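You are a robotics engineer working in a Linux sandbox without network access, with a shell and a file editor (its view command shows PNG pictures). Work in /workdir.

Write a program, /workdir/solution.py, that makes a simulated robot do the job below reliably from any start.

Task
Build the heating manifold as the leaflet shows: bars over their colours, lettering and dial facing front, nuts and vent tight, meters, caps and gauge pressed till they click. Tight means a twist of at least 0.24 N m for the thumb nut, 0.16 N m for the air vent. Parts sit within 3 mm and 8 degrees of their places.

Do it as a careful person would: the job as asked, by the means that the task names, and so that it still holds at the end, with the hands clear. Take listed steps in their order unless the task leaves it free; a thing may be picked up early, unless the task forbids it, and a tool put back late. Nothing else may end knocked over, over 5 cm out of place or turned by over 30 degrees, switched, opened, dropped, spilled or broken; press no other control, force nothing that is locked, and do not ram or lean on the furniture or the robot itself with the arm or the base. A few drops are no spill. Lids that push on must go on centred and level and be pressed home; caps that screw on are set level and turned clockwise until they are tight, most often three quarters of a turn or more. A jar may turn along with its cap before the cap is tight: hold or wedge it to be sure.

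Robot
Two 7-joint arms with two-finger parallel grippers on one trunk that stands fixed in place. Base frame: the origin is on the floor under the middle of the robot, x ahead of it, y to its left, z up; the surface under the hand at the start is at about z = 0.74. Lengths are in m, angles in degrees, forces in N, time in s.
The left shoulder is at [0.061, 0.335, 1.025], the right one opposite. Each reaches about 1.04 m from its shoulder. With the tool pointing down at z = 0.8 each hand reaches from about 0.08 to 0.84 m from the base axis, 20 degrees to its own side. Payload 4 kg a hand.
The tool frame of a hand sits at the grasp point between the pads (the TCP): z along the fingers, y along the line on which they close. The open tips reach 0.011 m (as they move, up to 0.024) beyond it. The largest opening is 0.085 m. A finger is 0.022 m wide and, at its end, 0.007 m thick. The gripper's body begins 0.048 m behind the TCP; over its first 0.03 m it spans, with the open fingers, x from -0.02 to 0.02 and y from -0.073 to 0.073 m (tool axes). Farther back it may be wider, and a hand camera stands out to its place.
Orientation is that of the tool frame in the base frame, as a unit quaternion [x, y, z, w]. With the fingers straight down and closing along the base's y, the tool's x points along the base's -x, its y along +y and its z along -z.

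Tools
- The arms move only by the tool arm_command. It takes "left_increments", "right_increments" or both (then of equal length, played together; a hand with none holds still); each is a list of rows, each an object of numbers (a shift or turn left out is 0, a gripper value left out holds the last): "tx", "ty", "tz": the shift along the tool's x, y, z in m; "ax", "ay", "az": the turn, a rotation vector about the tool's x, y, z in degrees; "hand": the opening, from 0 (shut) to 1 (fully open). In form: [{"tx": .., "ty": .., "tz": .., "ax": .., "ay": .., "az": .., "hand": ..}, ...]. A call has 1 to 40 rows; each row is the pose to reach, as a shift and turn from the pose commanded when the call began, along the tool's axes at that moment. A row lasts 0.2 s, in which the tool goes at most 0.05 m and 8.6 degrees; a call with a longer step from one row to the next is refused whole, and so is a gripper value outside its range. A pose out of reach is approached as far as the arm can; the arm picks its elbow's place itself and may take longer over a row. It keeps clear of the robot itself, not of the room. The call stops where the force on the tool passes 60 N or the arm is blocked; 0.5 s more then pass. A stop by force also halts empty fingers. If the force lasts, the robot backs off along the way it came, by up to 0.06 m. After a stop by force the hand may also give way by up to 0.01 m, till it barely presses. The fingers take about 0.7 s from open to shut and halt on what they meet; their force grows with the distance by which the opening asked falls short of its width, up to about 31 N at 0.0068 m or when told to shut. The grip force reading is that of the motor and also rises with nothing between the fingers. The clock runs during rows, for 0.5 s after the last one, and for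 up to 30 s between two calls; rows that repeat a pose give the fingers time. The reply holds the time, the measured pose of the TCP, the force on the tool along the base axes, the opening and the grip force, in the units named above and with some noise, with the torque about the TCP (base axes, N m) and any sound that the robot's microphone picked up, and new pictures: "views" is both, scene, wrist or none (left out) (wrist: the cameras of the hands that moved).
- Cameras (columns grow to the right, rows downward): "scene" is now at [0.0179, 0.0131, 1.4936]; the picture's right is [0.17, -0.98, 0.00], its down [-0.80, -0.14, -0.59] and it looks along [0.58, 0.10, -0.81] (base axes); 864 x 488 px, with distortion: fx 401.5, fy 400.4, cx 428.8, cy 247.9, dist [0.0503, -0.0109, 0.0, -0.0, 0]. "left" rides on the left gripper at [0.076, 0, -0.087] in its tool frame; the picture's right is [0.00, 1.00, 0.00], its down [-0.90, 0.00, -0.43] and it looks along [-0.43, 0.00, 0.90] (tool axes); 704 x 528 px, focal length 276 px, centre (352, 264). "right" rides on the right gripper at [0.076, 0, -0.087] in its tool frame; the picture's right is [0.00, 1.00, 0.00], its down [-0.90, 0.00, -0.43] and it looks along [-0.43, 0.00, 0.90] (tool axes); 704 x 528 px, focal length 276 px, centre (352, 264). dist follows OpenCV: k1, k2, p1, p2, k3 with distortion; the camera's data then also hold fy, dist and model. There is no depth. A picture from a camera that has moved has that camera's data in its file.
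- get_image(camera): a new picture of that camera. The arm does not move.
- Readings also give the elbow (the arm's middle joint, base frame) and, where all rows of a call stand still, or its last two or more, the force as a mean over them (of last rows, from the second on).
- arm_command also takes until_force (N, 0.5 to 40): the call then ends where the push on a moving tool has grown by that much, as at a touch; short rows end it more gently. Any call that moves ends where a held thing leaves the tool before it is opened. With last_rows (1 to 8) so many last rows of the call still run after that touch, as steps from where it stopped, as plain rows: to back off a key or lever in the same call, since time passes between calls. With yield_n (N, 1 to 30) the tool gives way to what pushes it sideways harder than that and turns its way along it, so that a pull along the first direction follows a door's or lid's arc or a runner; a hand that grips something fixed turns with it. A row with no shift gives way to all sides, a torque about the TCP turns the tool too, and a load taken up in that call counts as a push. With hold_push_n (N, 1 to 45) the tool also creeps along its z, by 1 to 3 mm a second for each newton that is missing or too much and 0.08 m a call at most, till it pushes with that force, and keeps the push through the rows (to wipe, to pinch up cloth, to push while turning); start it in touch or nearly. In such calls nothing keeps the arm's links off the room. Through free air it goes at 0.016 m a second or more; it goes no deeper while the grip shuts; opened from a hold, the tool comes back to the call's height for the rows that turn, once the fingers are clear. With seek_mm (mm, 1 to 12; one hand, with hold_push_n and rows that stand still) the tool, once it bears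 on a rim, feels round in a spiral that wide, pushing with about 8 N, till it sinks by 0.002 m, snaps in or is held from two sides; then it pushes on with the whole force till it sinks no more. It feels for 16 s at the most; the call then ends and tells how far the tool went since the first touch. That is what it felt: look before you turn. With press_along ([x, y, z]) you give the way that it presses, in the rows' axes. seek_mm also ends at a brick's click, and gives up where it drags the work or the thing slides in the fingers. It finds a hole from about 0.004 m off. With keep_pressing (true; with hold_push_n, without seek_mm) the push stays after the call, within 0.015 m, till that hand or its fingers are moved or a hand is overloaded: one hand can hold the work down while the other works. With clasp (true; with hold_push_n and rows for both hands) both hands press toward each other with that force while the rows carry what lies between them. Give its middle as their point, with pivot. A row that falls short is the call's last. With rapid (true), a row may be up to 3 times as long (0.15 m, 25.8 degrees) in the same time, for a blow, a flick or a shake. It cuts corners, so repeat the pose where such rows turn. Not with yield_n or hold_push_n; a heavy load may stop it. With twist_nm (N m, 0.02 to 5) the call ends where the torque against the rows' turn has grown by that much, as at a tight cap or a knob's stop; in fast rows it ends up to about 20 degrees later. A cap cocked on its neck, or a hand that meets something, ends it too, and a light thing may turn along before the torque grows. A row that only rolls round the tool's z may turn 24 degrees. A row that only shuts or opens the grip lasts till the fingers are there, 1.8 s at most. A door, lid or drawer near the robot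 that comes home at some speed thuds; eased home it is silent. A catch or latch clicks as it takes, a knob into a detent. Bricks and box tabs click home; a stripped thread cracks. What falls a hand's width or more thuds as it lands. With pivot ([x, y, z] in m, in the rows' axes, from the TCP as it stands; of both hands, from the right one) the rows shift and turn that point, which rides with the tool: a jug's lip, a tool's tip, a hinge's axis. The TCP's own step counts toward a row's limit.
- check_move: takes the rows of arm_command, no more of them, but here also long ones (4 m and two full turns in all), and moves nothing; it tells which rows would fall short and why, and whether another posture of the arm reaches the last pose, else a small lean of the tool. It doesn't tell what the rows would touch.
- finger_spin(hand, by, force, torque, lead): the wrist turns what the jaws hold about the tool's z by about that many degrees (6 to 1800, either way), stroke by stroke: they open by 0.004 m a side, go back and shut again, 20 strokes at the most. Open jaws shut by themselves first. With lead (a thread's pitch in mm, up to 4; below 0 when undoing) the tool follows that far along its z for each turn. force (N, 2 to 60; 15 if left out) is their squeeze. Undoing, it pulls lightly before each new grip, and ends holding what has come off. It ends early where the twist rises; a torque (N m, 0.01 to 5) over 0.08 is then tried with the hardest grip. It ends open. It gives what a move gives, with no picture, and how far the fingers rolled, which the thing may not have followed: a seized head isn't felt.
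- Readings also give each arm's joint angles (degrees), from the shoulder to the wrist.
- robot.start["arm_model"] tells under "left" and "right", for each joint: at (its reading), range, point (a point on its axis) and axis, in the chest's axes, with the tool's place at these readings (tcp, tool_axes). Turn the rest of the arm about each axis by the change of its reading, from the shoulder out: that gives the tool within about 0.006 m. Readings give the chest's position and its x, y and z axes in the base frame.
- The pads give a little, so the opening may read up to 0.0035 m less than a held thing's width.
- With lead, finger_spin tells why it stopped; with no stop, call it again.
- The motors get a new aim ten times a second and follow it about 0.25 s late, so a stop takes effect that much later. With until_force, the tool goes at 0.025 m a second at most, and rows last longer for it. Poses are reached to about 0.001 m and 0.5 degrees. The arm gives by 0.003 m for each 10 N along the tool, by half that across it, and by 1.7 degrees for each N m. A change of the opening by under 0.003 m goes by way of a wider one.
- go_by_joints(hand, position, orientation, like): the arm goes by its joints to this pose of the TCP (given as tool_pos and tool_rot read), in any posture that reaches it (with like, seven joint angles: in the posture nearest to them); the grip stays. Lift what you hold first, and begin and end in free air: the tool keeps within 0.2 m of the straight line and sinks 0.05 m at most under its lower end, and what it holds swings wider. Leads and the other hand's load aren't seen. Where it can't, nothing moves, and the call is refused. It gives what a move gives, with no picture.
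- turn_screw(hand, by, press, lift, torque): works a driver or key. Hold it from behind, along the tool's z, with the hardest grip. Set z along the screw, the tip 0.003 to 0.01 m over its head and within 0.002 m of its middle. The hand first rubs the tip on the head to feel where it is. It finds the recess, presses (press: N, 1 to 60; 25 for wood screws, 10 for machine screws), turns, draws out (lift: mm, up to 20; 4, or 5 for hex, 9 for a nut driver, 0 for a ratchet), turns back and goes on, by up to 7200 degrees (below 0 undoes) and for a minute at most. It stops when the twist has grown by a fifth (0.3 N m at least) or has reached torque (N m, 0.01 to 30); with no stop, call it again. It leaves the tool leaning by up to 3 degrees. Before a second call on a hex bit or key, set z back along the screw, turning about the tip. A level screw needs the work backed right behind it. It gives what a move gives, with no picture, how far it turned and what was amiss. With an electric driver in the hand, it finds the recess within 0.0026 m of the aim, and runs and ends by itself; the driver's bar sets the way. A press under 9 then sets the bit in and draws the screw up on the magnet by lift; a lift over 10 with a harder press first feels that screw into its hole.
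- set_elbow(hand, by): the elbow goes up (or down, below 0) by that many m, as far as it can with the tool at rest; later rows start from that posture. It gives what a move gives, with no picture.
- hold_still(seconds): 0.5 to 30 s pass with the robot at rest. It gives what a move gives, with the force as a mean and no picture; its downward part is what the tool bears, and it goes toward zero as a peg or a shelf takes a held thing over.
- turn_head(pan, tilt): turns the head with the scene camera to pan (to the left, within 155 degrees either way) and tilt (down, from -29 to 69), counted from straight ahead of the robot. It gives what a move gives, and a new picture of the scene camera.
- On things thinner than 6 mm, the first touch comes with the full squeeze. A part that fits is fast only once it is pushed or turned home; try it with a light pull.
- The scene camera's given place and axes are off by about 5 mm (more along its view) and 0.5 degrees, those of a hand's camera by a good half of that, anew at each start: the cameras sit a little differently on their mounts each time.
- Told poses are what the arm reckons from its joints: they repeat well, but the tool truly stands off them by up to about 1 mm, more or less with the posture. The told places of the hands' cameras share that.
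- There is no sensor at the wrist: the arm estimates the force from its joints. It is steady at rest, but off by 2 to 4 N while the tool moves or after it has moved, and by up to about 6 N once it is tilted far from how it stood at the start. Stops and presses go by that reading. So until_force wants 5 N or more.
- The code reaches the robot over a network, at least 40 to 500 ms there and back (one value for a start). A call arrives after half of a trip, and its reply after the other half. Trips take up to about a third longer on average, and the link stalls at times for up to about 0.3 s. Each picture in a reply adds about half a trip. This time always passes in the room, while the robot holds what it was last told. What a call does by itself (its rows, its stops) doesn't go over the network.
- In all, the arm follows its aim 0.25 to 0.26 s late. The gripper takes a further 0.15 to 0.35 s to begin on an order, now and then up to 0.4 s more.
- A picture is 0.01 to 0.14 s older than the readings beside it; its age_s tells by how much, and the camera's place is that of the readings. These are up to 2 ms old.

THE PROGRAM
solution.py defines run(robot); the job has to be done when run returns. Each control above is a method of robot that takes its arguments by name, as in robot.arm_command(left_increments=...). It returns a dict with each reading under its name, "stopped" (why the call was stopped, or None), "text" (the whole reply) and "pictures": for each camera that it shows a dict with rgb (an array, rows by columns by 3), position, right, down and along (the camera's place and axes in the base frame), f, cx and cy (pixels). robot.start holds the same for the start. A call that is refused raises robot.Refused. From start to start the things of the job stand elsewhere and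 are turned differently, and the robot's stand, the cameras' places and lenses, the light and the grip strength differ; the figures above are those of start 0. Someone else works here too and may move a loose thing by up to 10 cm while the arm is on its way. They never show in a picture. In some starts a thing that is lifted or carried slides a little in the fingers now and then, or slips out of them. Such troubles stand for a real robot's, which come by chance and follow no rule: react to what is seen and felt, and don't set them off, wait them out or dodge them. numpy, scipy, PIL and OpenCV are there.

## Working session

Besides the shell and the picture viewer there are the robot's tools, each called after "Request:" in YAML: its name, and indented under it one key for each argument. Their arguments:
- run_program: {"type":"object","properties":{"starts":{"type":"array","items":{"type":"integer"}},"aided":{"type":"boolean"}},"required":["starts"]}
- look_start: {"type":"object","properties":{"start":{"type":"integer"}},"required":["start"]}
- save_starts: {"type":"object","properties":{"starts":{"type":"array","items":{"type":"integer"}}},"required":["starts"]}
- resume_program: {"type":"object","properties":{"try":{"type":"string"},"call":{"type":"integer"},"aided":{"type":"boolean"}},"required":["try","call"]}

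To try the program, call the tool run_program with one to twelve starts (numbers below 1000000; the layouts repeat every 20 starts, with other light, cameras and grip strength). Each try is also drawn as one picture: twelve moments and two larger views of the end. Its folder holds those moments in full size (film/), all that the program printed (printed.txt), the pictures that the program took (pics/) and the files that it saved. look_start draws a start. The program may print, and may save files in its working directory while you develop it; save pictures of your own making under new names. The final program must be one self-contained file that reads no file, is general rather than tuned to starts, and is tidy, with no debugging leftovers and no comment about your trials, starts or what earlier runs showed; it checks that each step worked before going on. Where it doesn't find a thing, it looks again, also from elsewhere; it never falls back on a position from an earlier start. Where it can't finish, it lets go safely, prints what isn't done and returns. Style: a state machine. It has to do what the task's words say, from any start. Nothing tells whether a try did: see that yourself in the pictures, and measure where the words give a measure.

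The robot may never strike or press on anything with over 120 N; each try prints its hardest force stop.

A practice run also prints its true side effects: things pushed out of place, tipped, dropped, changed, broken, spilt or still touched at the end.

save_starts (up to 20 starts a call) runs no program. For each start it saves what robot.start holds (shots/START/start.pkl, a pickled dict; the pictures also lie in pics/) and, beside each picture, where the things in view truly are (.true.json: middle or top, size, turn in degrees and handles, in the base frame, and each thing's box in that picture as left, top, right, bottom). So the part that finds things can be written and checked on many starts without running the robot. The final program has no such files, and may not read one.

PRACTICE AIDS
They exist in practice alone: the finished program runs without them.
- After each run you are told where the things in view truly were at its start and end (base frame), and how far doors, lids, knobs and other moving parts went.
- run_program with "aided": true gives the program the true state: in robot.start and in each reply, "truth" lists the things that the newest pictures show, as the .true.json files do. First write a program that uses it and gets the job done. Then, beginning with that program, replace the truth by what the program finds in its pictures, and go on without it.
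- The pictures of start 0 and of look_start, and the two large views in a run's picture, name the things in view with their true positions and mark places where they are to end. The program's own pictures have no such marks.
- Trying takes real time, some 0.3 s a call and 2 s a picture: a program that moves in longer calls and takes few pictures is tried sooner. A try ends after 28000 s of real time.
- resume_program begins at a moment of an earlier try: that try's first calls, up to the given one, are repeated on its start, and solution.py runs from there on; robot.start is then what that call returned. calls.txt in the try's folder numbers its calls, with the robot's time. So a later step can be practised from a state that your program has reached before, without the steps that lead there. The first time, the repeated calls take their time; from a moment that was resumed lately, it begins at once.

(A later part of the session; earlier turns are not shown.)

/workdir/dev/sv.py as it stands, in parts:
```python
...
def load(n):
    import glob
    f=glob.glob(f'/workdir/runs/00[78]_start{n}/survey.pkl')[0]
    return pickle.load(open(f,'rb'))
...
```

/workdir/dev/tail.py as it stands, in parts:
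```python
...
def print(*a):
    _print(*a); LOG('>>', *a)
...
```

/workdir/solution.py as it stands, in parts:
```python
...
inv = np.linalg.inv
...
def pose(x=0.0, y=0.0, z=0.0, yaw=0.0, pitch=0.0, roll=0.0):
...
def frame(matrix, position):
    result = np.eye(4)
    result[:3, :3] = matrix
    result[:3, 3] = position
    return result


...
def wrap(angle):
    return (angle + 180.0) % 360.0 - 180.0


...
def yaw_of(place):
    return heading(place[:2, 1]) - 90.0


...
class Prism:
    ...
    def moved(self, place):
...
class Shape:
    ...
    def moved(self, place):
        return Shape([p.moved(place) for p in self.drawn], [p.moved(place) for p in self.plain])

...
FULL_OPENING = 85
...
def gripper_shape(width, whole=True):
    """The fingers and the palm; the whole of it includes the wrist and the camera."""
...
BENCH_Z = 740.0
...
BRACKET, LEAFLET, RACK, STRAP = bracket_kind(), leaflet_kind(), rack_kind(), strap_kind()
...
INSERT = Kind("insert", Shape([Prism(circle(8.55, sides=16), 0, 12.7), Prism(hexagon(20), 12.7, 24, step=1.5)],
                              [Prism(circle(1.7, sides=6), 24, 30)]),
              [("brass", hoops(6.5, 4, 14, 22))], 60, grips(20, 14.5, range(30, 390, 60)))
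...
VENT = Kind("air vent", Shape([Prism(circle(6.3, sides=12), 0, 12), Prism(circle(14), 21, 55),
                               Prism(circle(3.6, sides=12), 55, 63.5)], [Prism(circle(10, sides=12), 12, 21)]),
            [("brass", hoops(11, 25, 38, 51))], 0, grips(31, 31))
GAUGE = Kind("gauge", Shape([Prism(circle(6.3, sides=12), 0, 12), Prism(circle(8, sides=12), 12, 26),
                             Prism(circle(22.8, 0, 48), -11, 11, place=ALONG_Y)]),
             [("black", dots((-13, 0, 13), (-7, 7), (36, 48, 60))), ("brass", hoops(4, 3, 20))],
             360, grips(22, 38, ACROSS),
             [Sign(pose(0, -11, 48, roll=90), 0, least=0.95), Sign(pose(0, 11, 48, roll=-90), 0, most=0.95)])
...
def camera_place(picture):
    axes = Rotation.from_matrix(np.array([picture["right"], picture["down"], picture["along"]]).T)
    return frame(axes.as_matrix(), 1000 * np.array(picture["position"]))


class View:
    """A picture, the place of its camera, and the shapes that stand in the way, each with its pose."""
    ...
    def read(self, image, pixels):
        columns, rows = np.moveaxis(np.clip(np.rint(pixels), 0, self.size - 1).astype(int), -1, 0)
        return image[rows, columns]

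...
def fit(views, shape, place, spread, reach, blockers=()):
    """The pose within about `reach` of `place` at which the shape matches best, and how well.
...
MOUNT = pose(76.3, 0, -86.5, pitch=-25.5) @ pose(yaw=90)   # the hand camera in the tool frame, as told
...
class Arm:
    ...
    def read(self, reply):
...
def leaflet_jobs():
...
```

View /tmp/a.png

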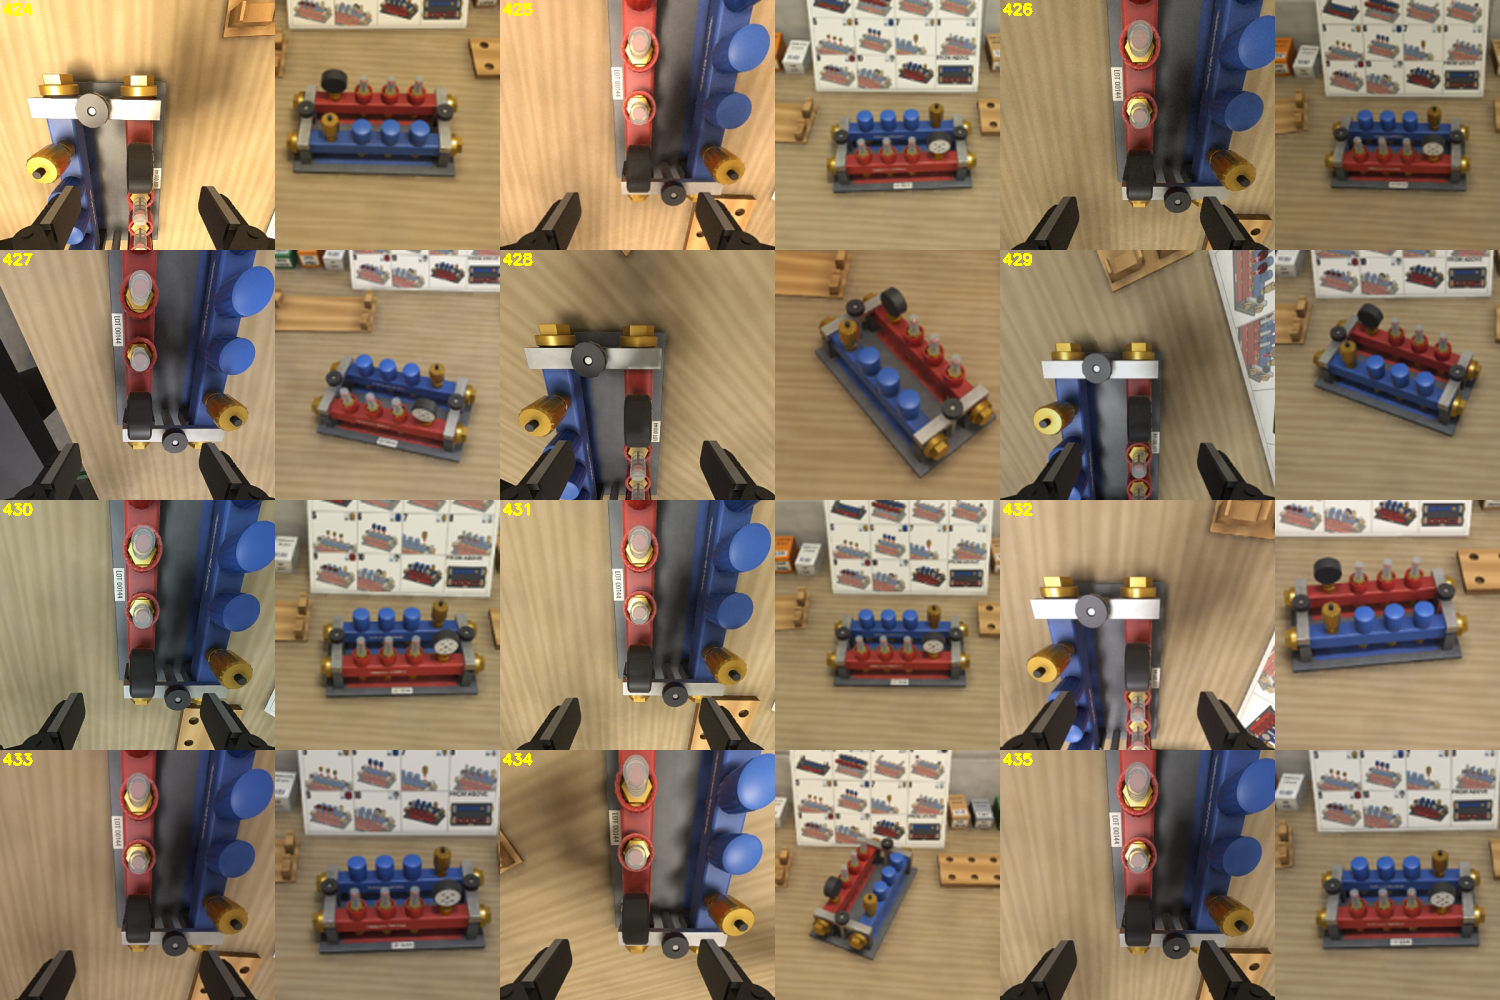

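```bash
cd /workdir; cat dev/pv.py | head -20; sed -n '/^class View/,/def project/p' src/c_vision.py; sed -n '/^def camera_place/,/^$/p;/^def align/,/^def fit/p' src/c_vision.py | head -70; sed -n '/^def fit(/,/^$/p' src/c_vision.py; ls runs/038_start435/pics | grep png | tr '\n' ' '; cat runs/038_start435/pics/$(ls runs/038_start435/pics | grep json | tail -1)
```

```text
"""pv.py width run:call ... -> /tmp/a.png ; first picture at or after each call"""
exec(open('/workdir/dev/lib.py').read())
W=int(sys.argv[1]); ims=[]
for a in sys.argv[2:]:
    run,k=a.split(':'); run=glob.glob('/workdir/runs/'+run.replace('_','_start'))[0].split('/')[-1]; P=pics(run); k=min(c for c in P if c>=int(k))
    im=cv2.imread(P[k][0])[:440]; im=cv2.resize(im,(W,W*440//704),interpolation=cv2.INTER_AREA); cv2.putText(im,f'{run[9:]}:{k}',(2,12),0,0.45,(0,255,255),1); ims.append(im)
n=1500//W
while len(ims)>n and len(ims)%n: ims.append(ims[0]*0)
cv2.imwrite('/tmp/a.png',np.vstack([np.hstack(ims[i:i+n]) for i in range(0,len(ims),n)]))
class View:
    """A picture, the place of its camera, and the shapes that stand in the way, each with its pose."""

    def __init__(self, picture, place, blockers=(), bench_tint=None):
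        self.place, self.blockers = place, list(blockers)
        self.focal = np.array([picture["f"], picture.get("fy", picture["f"])])
        self.centre = np.array([picture["cx"], picture["cy"]]) - 0.5
        self.dist = np.array(picture.get("dist", np.zeros(5)), float)
        rgb = np.float32(picture["rgb"])
        self.size = np.array(rgb.shape[1::-1])
        self.lab = cv2.GaussianBlur(cv2.cvtColor(rgb / 255, cv2.COLOR_RGB2Lab), (0, 0), 0.6)
        logs = np.log(cv2.GaussianBlur(rgb, (0, 0), 0.7) + 4)
        tints = logs[..., ::2] - logs[..., 1:2]
        if bench_tint is None:
            pixels, shown = self.sees(carry(inv(place), dots(range(280, 700, 10), range(-500, 500, 10), [BENCH_Z])))
            bench_tint = np.median(self.read(tints, pixels[shown]), 0)
        self.bench_tint = bench_tint
        red, blue = np.moveaxis(tints - bench_tint, 2, 0)
        self.colours = {"bench": (abs(red) < 0.07) & (abs(blue) < 0.11),
                        "wood": (red > 0.06) & (red < 0.35) & (blue < 0.0),
                        "grey": (red < 0.03) & (red > -0.3) & (blue > 0.11) & (blue < 0.5),
                        "glass": (red < 0.2) & (blue > 0.06) & (blue < 0.5),
                        "blue": (blue > 0.5) | (red < -0.3) & (blue > 0.3),
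                        "red": (red > 0.3) & (blue > -0.2),
                        "brass": blue < -0.25}
        self.light = self.lab[..., 0] / np.median(self.lab[..., 0][self.colours["bench"]])
        self.colours["black"] = self.colours["grey"] | self.colours["bench"] & (self.light < 0.45)

    def read(self, image, pixels):
        columns, rows = np.moveaxis(np.clip(np.rint(pixels), 0, self.size - 1).astype(int), -1, 0)
        return image[rows, columns]

    def pixels(self, points):
        """Pixels of points given in the camera's frame."""
        flat = points[..., :2] / np.maximum(points[..., 2:], 1.0)
        if self.dist.any():
            r2 = np.minimum((flat ** 2).sum(-1, keepdims=True), 4.0)
            flat = flat * (1 + r2 * (self.dist[0] + r2 * (self.dist[1] + r2 * self.dist[4])))
        return self.centre + self.focal * flat

    def project(self, points):
def camera_place(picture):
    axes = Rotation.from_matrix(np.array([picture["right"], picture["down"], picture["along"]]).T)
    return frame(axes.as_matrix(), 1000 * np.array(picture["position"]))

def align(shape, terms, spread, farthest, blockers=()):
    """Fit unknowns x so that the shape's edges lie on those of the pictures, up to `farthest` pixels off.

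    Each term is a view and a function of x that gives the shape's pose in its camera's frame.
    Returns x and the share of the edges that found a match.
    """
    x, weights = np.zeros(len(spread)), 1 / np.maximum(spread, 1e-4) ** 2
    for reach in [*farthest * 0.75 ** np.arange(np.log(1.7 / farthest) / np.log(0.75)), 1.5, 1.5]:
        slopes, offsets, clear = [], [], []
        for view, relative in terms:
            points, pixels, normals = view.outline(shape, relative(x), blockers)
            if len(points):
                offset, clearness = view.nearest_edges(pixels, normals, reach)
                shifts = [view.pixels(carry(relative(x + 0.01 * unit), points)) - pixels for unit in np.eye(len(x))]
                slopes.append((np.array(shifts) * normals).sum(2).T / 0.01)
                offsets.append(offset)
                clear.append(clearness)
        if sum(map(len, offsets)) < 12:
            return x, 0.0
        trust = np.concatenate([each * min(1, 50 / len(each)) for each in clear])
        slopes, offsets, clear = np.vstack(slopes), np.concatenate(offsets), np.concatenate(clear)
        step = np.zeros(len(x))
        for _ in range(6):
            weighted = slopes.T * (trust / (1 + ((offsets - slopes @ step) / (0.3 * reach)) ** 2))
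            step = np.linalg.solve(weighted @ slopes + np.diag(weights), weighted @ offsets - weights * x)
        x = x + step
    return x, np.mean(clear * (np.abs(offsets - slopes @ step) < 1.2))


def fit(views, shape, place, spread, reach, blockers=()):
def fit(views, shape, place, spread, reach, blockers=()):
    """The pose within about `reach` of `place` at which the shape matches best, and how well.

000_left.png 000_right.png 000_scene.png 017_scene.png 018_right.png 019_right.png 021_right.png 024_right.png 026_right.png 032_right.png 036_left.png 037_left.png 039_left.png 042_left.png 046_left.png 051_left.png 054_left.png 062_left.png 070_left.png 071_left.png 078_left.png 086_left.png 087_left.png 094_left.png 101_left.png 103_left.png 110_left.png 114_left.png 119_left.png 120_left.png 127_left.png 134_left.png 135_left.png 191_left.png 193_left.png 200_left.png 206_left.png 210_right.png 262_right.png 265_left.png 272_left.png 275_left.png 278_right.png 281_right.png 286_left.png 292_left.png 298_left.png 302_right.png 309_right.png 315_right.png 317_right.png 324_right.png 330_right.png 333_left.png 339_left.png 347_left.png 349_right.png 355_right.png 362_right.png 363_right.png 370_right.png 377_right.png 378_right.png 384_right.png 385_right.png 392_right.png 394_right.png 397_right.png 399_right.png 402_left.png 408_left.png 415_left.png 417_right.png 456_right.png 457_right.png 463_right.png 464_right.png 472_right.png 473_right.png 479_right.png 480_right.png 487_right.png 488_right.png 494_right.png 495_right.png 503_right.png 504_right.png 510_right.png 516_right.png 518_right.png 524_right.png 531_right.png 532_right.png 538_right.png 544_right.png 545_right.png 551_right.png 552_right.png 559_right.png {"position": [0.5106, 0.0471, 1.0066], "right":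 [0.9997, 0.0247, 0.0006], "down": [0.0221, -0.9031, 0.4289], "along": [0.011, -0.4288, -0.9034], "f": 275.6, "cx": 352.0, "cy": 264.0, "age_s": 0.027}
```

```bash
cd /workdir; cat > /tmp/vg.py <<'EOF'
exec(open('/workdir/solution.py').read())
import glob, os, json
B={424:(492,-35,88),425:(572,41,-88),426:(577,62,-92),427:(450,115,-102),428:(480,28,39),429:(549,49,67),430:(630,-44,-88),431:(572,59,-91),432:(586,-35,96),433:(609,8,-88),434:(596,45,157),435:(557,49,-89)}
for s,(x,y,yaw) in B.items():
    run='/workdir/runs/038_start%d'%s
    fs=sorted((f for f in glob.glob(run+'/pics/*.png') if 'scene' not in f),key=lambda f:int(os.path.basename(f).split('_')[0]))
    p=json.load(open(fs[-1][:-4]+'.json')); p['rgb']=cv2.imread(fs[-1])[...,::-1]
    v=View(p,camera_place(p)); tool=v.place@inv(frame(np.array([[0,1,0],[-0.9027,0,-0.4303],[-0.4303,0,0.9027]]).T,[76,0,-87]))
    v.blockers=[(gripper_shape(FULL_OPENING),tool)]
    jobs=leaflet_jobs(); rel={}
    for j in jobs: rel[j]=(rel[j.base] if j.base else pose())@j.seat
    big=BRACKET.shape
    for j in jobs[:4]: big=big+j.kind.shape.moved(rel[j])
    at=pose(x,y,BENCH_Z,yaw)
    small=[j for j in jobs[4:] if j.kind is not INSERT]
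    at,q=fit([v],big,at,(3,3,3,0.5,0.5,0.5),8,[(j.kind.shape,at@rel[j]) for j in small])
    out=[s,'q%.2f'%q]
    for j in jobs:
        if j.kind in (VENT,GAUGE):
            bl=[(big,at)]+[(k.kind.shape,at@rel[k]) for k in small if k is not j]
            r=max((fit([v],j.kind.shape,at@rel[j]@pose(z=z),(0.3,0.3,3,6*(j.kind is GAUGE)),4,bl) for z in (0,3,6)),key=lambda r:r[1])
            d=inv(at@rel[j])@r[0]; out+=[j.name,np.round(d[:3,3],1).tolist(),'yaw %.1f'%wrap(yaw_of(d)),'q%.2f'%r[1]]
    print(*out)
EOF
python3 /tmp/vg.py; python3 dev/pv.py 375 038_435:392 038_435:394 038_435:397 038_435:399 038_435:402 038_435:408 038_435:415 038_435:417 038_435:456 038_435:457 038_435:463 038_435:464; cat runs/038_start435/printed.txt
```

```text
424 q0.00 air vent [0.0, -0.0, 0.0] yaw 0.0 q0.00 gauge [0.0, 0.0, 0.0] yaw 0.0 q0.00
425 q0.00 air vent [0.0, 0.0, 0.0] yaw 0.0 q0.00 gauge [0.0, 0.0, 0.0] yaw 0.0 q0.00
426 q0.00 air vent [0.0, -0.0, 0.0] yaw 0.0 q0.00 gauge [0.0, 0.0, 0.0] yaw 0.0 q0.00
427 q0.00 air vent [-0.0, 0.0, 0.0] yaw 0.0 q0.00 gauge [0.0, 0.0, 0.0] yaw 0.0 q0.00
428 q0.00 air vent [-0.0, -0.0, 0.0] yaw 0.0 q0.00 gauge [-0.0, -0.0, 0.0] yaw 0.0 q0.00
429 q0.00 air vent [-0.0, 0.0, 0.0] yaw 0.0 q0.00 gauge [-0.0, 0.0, 0.0] yaw 0.0 q0.00
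430 q0.00 air vent [0.0, -0.0, 0.0] yaw 0.0 q0.00 gauge [0.0, 0.0, 0.0] yaw 0.0 q0.00
431 q0.00 air vent [0.0, 0.0, 0.0] yaw 0.0 q0.00 gauge [0.0, 0.0, 0.0] yaw 0.0 q0.00
432 q0.00 air vent [0.0, 0.0, 0.0] yaw 0.0 q0.00 gauge [0.0, 0.0, 0.0] yaw 0.0 q0.00
433 q0.00 air vent [0.0, 0.0, 0.0] yaw 0.0 q0.00 gauge [0.0, 0.0, 0.0] yaw 0.0 q0.00
434 q0.00 air vent [0.0, 0.0, 0.0] yaw 0.0 q0.00 gauge [0.0, -0.0, 0.0] yaw 0.0 q0.00
435 q0.00 air vent [0.0, 0.0, 0.0] yaw 0.0 q0.00 gauge [0.0, -0.0, 0.0] yaw 0.0 q0.00
insert 1: stopped in row 1 (left hand): the held thing left the tool; the commanded pose is now the measured one
air vent: it does not sit as it should
The manifold is built.Traceback (most recent call last):
  File "/workdir/dev/pv.py", line 5, in <module>
    run,k=a.split(':'); run=glob.glob('/workdir/runs/'+run.replace('_','_start'))[0].split('/')[-1]; P=pics(run); k=min(c for c in P if c>=int(k))
                                                                                                       ~~~~^^^^^
  File "<string>", line 44, in pics
FileNotFoundError: [Errno 2] No such file or directory: '/workdir/runs/038_start435/log.txt'
```

View /tmp/a.png

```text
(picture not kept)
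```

```bash
cd /workdir; sed -n '/    def view(/,/^$/p' src/e_arm.py; sed -n '/^def fit(/,/^def best_fit/p' src/c_vision.py; sed -n '/    def sees(/,/    def nearest_edges/p' src/c_vision.py; grep -n "^BENCH_Z" src/*; sed -n '/^def frame/,/^$/p' src/a_geom.py
```

```text
    def view(self):
        """The hand camera's picture of the last reply."""
        picture = self.reply["pictures"][self.side]
        tool = frame((camera_place(picture) @ inv(MOUNT))[:3, :3], self.tool[:3, 3])
        view = View(picture, tool @ self.mount, [(gripper_shape(round(self.width), False), tool)], self.bench_tint)
        self.bench_tint = view.bench_tint
        return view

def fit(views, shape, place, spread, reach, blockers=()):
    """The pose within about `reach` of `place` at which the shape matches best, and how well.

    `spread` tells how unsure x, y, z, yaw, pitch and roll are, in the shape's own axes.
    """
    terms = [(view, lambda x, start=inv(view.place) @ place: start @ pose(*x)) for view in views]
    x, quality = align(shape, terms, spread, max(4.0, reach * views[0].scale(place)), blockers)
    return place @ pose(*x), quality


def best_fit(views, shape, places, *arguments):
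    def sees(self, points, blockers=()):
        """Pixels of points given in the camera's frame, and which of them are in plain sight."""
        pixels = self.pixels(points)
        shown = (points[:, 2] > 10) & (pixels > 3).all(1) & (pixels < self.size - 4).all(1)
        for shape, place in self.blockers + list(blockers):
            relative = inv(place) @ self.place
            shown[shown] = shape.entry(relative[:3, 3], carry(relative, points[shown]), 1.0) == 1
        return pixels, shown

    def cover(self, shapes, grown=0):
        """The pixels that the shapes cover, grown by so many pixels."""
        mask = np.zeros(self.size[::-1], np.uint8)
        for shape, place in shapes:
            for prism in shape.prisms:
                corners = carry(inv(self.place) @ place, prism.corners)
                if corners[:, 2].min() > 5:
                    cv2.fillConvexPoly(mask, cv2.convexHull(np.int32(np.rint(self.pixels(corners)))), 1)
        return cv2.dilate(mask, cv2.getStructuringElement(cv2.MORPH_ELLIPSE, (2 * grown + 1,) * 2)) > 0

    def clear(self, shapes=()):
        """The pixels that neither the hands nor these shapes cover."""
        mask = ~self.cover(self.blockers, 4) & ~self.cover(shapes, 2)
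        mask[[0, -1]] = mask[:, [0, -1]] = False
        return mask

    def outline(self, shape, relative, blockers=()):
        """The visible edge points of a shape at `relative` to the camera, their pixels and normals."""
        points, tangents = shape.edges(inv(relative)[:3, 3])
        pixels, shown = self.sees(carry(relative, points), blockers)
        points, tangents, pixels = points[shown], tangents[shown], pixels[shown]
        run = self.pixels(carry(relative, points + 0.5 * tangents)) - pixels
        return points, pixels, run[:, ::-1] * [1, -1] / np.maximum(norm(run, axis=1), 1e-9)[:, None]

    def nearest_edges(self, pixels, normals, reach):
    def sees(self, points):
        pixels = self.view.pixels(points)
        return pixels, points[..., 2] < self.view.read(self.depth, pixels)

    def colours(self, kind, places):
        """For each pose, the share of the kind's paint that is in sight, and the share that looks as it should."""
        relative, seen, hits = inv(self.view.place) @ places, 0, 0
        paint = [(colour, points[::len(points) // 12 + 1]) for colour, points in kind.paint if colour != "bench"]
        for colour, points in paint:
            pixels, shown = self.sees(points @ relative[:, :3, :3].transpose(0, 2, 1) + relative[:, None, :3, 3])
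            seen = seen + shown.mean(1)
            hits = hits + (shown & self.view.read(self.view.colours[colour], pixels)).mean(1)
        return np.array([seen, hits]) / len(paint)

    def edges(self, shape, places, blur):
        """The same for the shape's edges, which may be off by about `blur` pixels."""
        relative, some = inv(self.view.place) @ places, slice(None, None, len(shape.points) // 250 + 1)
        turns, shifts = relative[:, :3, :3], relative[:, :3, 3]
        owners, numbers = np.nonzero(shape.facing(-np.einsum("kij,ki->kj", turns, shifts), some))
        points, runs = (np.einsum("kij,kj->ki", turns[owners], each[some][numbers])
                        for each in (shape.points, shape.tangents))
        pixels, shown = self.sees(points + shifts[owners])
        runs = self.view.pixels(points + shifts[owners] + runs) - pixels
        angles = 2 * np.arctan2(runs[:, 1], runs[:, 0])
        grain = self.view.read(cv2.GaussianBlur(self.grain, (0, 0), blur), pixels) * np.hypot(1, 0.6 * blur)
        hits = np.clip(grain[:, 0] * np.cos(angles) + grain[:, 1] * np.sin(angles), -0.2, 1)
        sums = np.array([np.bincount(owners, each, len(places)) for each in (shown, shown * hits)])
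        return sums / np.bincount(owners)


def scattered(random, count, shift, turn):
    """Random poses with these spreads of position and of yaw, pitch and roll."""
    places = np.tile(np.eye(4), (count, 1, 1))
    places[:, :3, :3] = Rotation.from_euler("ZYX", random.normal(0, turn, (count, 3)), degrees=True).as_matrix()
    places[:, :3, 3] = random.normal(0, shift, (count, 3))
    return places


def hunt(scans, kind, spots, decoys):
    """The poses of any tilt at which a kind may lie, by random trials from the spots that close in on the best.

    Poses with their middle near one of the `decoys` don't count.
    """
    def share(ratings):
        seen, hits = np.sum(ratings, 0)
        return hits / np.maximum(seen, 0.75 * len(scans))

    def rate(places, blur=0):
        fair = np.all([norm(places[:, :3, 3] - decoy, axis=1) > 12 for decoy in decoys], 0)
        places = places @ inv(middle)
        colours = share([scan.colours(kind, places) for scan in scans])
        return fair * (colours + (2 * share([scan.edges(kind.shape, places, blur) for scan in scans]) if blur else 0))

    random, middle, size = np.random.default_rng(0), kind.shape.middle, np.ptp(kind.shape.corners, axis=0)
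    swing = 120 / np.maximum(np.roll(size, 1), np.roll(size, -1))[::-1]
    places = scattered(random, len(spots), 0, (999, 12, 999) if size[0] > 100 else 999)
    places[:, :3, 3] = spots
    scores = rate(places)
    rounds = [(400, 2.5, 3), (250, 2, 3), (150, 2, 2), (100, 1.5, 2), (60, 1, 1.4), (40, 1, 1), (30, 0.6, 1)]
    if size[0] > 200:
        rounds = [(2000, 12, 0), (1500, 9, 0), (1000, 6, 0), (700, 4, 3)] + rounds
    else:
        places = places[scores > min(0.6, np.quantile(scores, 0.998))][:20000]
        scores = rate(places, 3)
    for count, step, blur in rounds:
        places = places[np.argsort(-scores)[:count]]
        changes = scattered(random, 16 * len(places), step, step * swing).reshape(-1, 16, 4, 4)
        changes[:, 0] = np.eye(4)
        trials = places[:, None] @ changes
        rated = rate(trials.reshape(-1, 4, 4), blur).reshape(-1, 16)
        places, scores = trials[np.arange(len(trials)), rated.argmax(1)], rated.max(1)
    distinct = []
    for place in places[np.argsort(-scores)]:
        if len(distinct) < 4 and not any(norm((place - other)[:3, 3]) < 8 and tilt_of(inv(other) @ place) < 37
                                         for other in distinct):
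            distinct.append(place)
    return [place @ inv(middle) for place in distinct]

src/b_parts.py:60:BENCH_Z = 740.0
def frame(matrix, position):
    result = np.eye(4)
    result[:3, :3] = matrix
    result[:3, 3] = position
    return result
```

```bash
cd /workdir; python3 - <<'EOF'
import cv2,numpy as np,glob
ims=[]
for k in (377,378,384,385,392,394,397,399,402,408,415,417,456,457,463,464):
    f=glob.glob('/workdir/runs/038_start435/pics/%03d_*.png'%k)[0]
    im=cv2.resize(cv2.imread(f)[:440],(375,234),interpolation=cv2.INTER_AREA); cv2.putText(im,str(k),(2,12),0,0.45,(0,255,255),1); ims.append(im)
cv2.imwrite('/tmp/b.png',np.vstack([np.hstack(ims[i:i+4]) for i in range(0,16,4)]))
EOF
```

```text
(no output)
```

View /tmp/b.png

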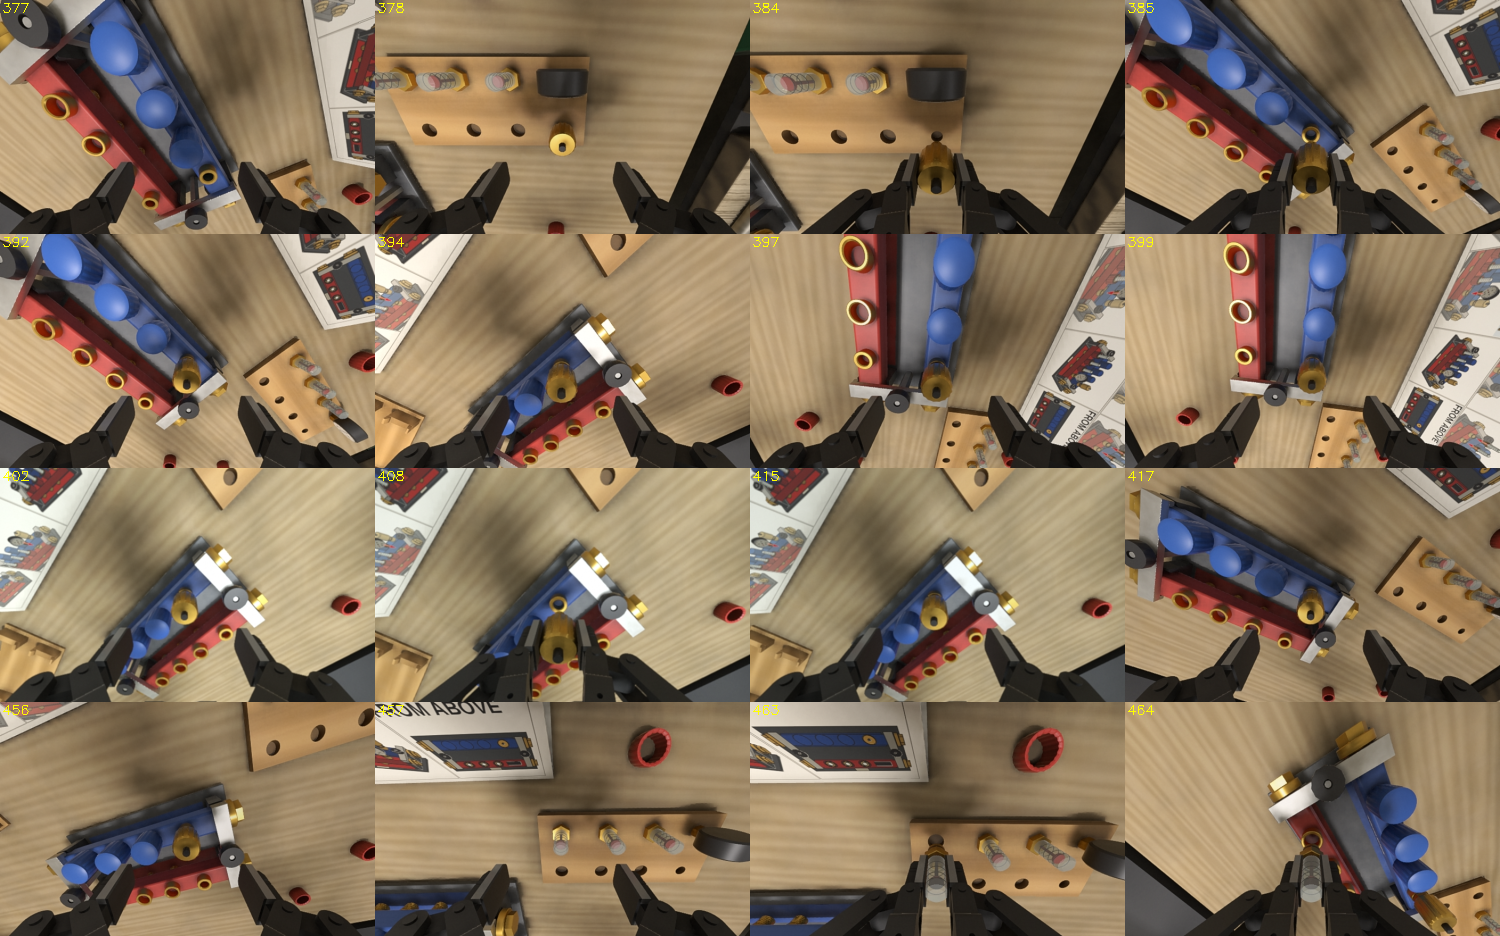

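```bash
cd /workdir; python3 - <<'EOF'
s=open('/tmp/vg.py').read()
a=s.index("tool=v.place@inv(frame"); b=s.index("\n",a)
s=s[:a]+"tool=v.place@inv(MOUNT)"+s[b:]
s=s.replace("gripper_shape(FULL_OPENING),tool","gripper_shape(85,False),tool")
open('/tmp/vg.py','w').write(s)
EOF
python3 /tmp/vg.py; cmp solution.py runs/038_start435/solution.py && echo same
```

```text
424 q0.55 air vent [0.2, 0.1, -1.1] yaw 0.0 q0.65 gauge [-0.0, 0.3, 0.7] yaw 4.3 q0.71
425 q0.65 air vent [0.2, -0.2, -2.1] yaw -0.0 q0.63 gauge [-0.0, 0.2, -2.3] yaw -0.9 q0.56
426 q0.65 air vent [0.0, -0.0, 0.0] yaw -0.0 q0.61 gauge [-0.0, -0.1, 1.2] yaw 0.1 q0.63
427 q0.72 air vent [0.1, -0.1, 0.1] yaw -0.0 q0.63 gauge [0.0, 0.2, -1.2] yaw 0.1 q0.68
428 q0.64 air vent [0.1, 0.1, 0.4] yaw -0.0 q0.64 gauge [0.0, 0.2, -0.3] yaw 0.4 q0.75
429 q0.64 air vent [0.2, 0.0, -1.8] yaw -0.0 q0.64 gauge [-0.1, 0.1, 0.2] yaw 1.2 q0.72
430 q0.65 air vent [0.0, -0.1, -1.5] yaw -0.0 q0.61 gauge [-0.0, 0.2, -2.5] yaw -0.8 q0.71
431 q0.67 air vent [0.1, -0.1, -1.1] yaw -0.0 q0.51 gauge [-0.0, -0.0, -3.0] yaw 0.3 q0.61
432 q0.64 air vent [0.2, 0.1, -0.3] yaw 0.0 q0.72 gauge [-0.0, 0.1, 1.4] yaw 2.1 q0.70
433 q0.59 air vent [-0.2, 0.1, 0.1] yaw -0.0 q0.66 gauge [-0.1, -0.3, -2.1] yaw 0.9 q0.60
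434 q0.56 air vent [0.1, -0.0, 0.6] yaw -0.0 q0.64 gauge [-0.1, -0.3, -1.1] yaw -0.2 q0.65
435 q0.60 air vent [0.0, -0.1, -0.2] yaw 0.0 q0.64 gauge [-0.0, 0.0, -1.4] yaw 0.4 q0.64
same
```

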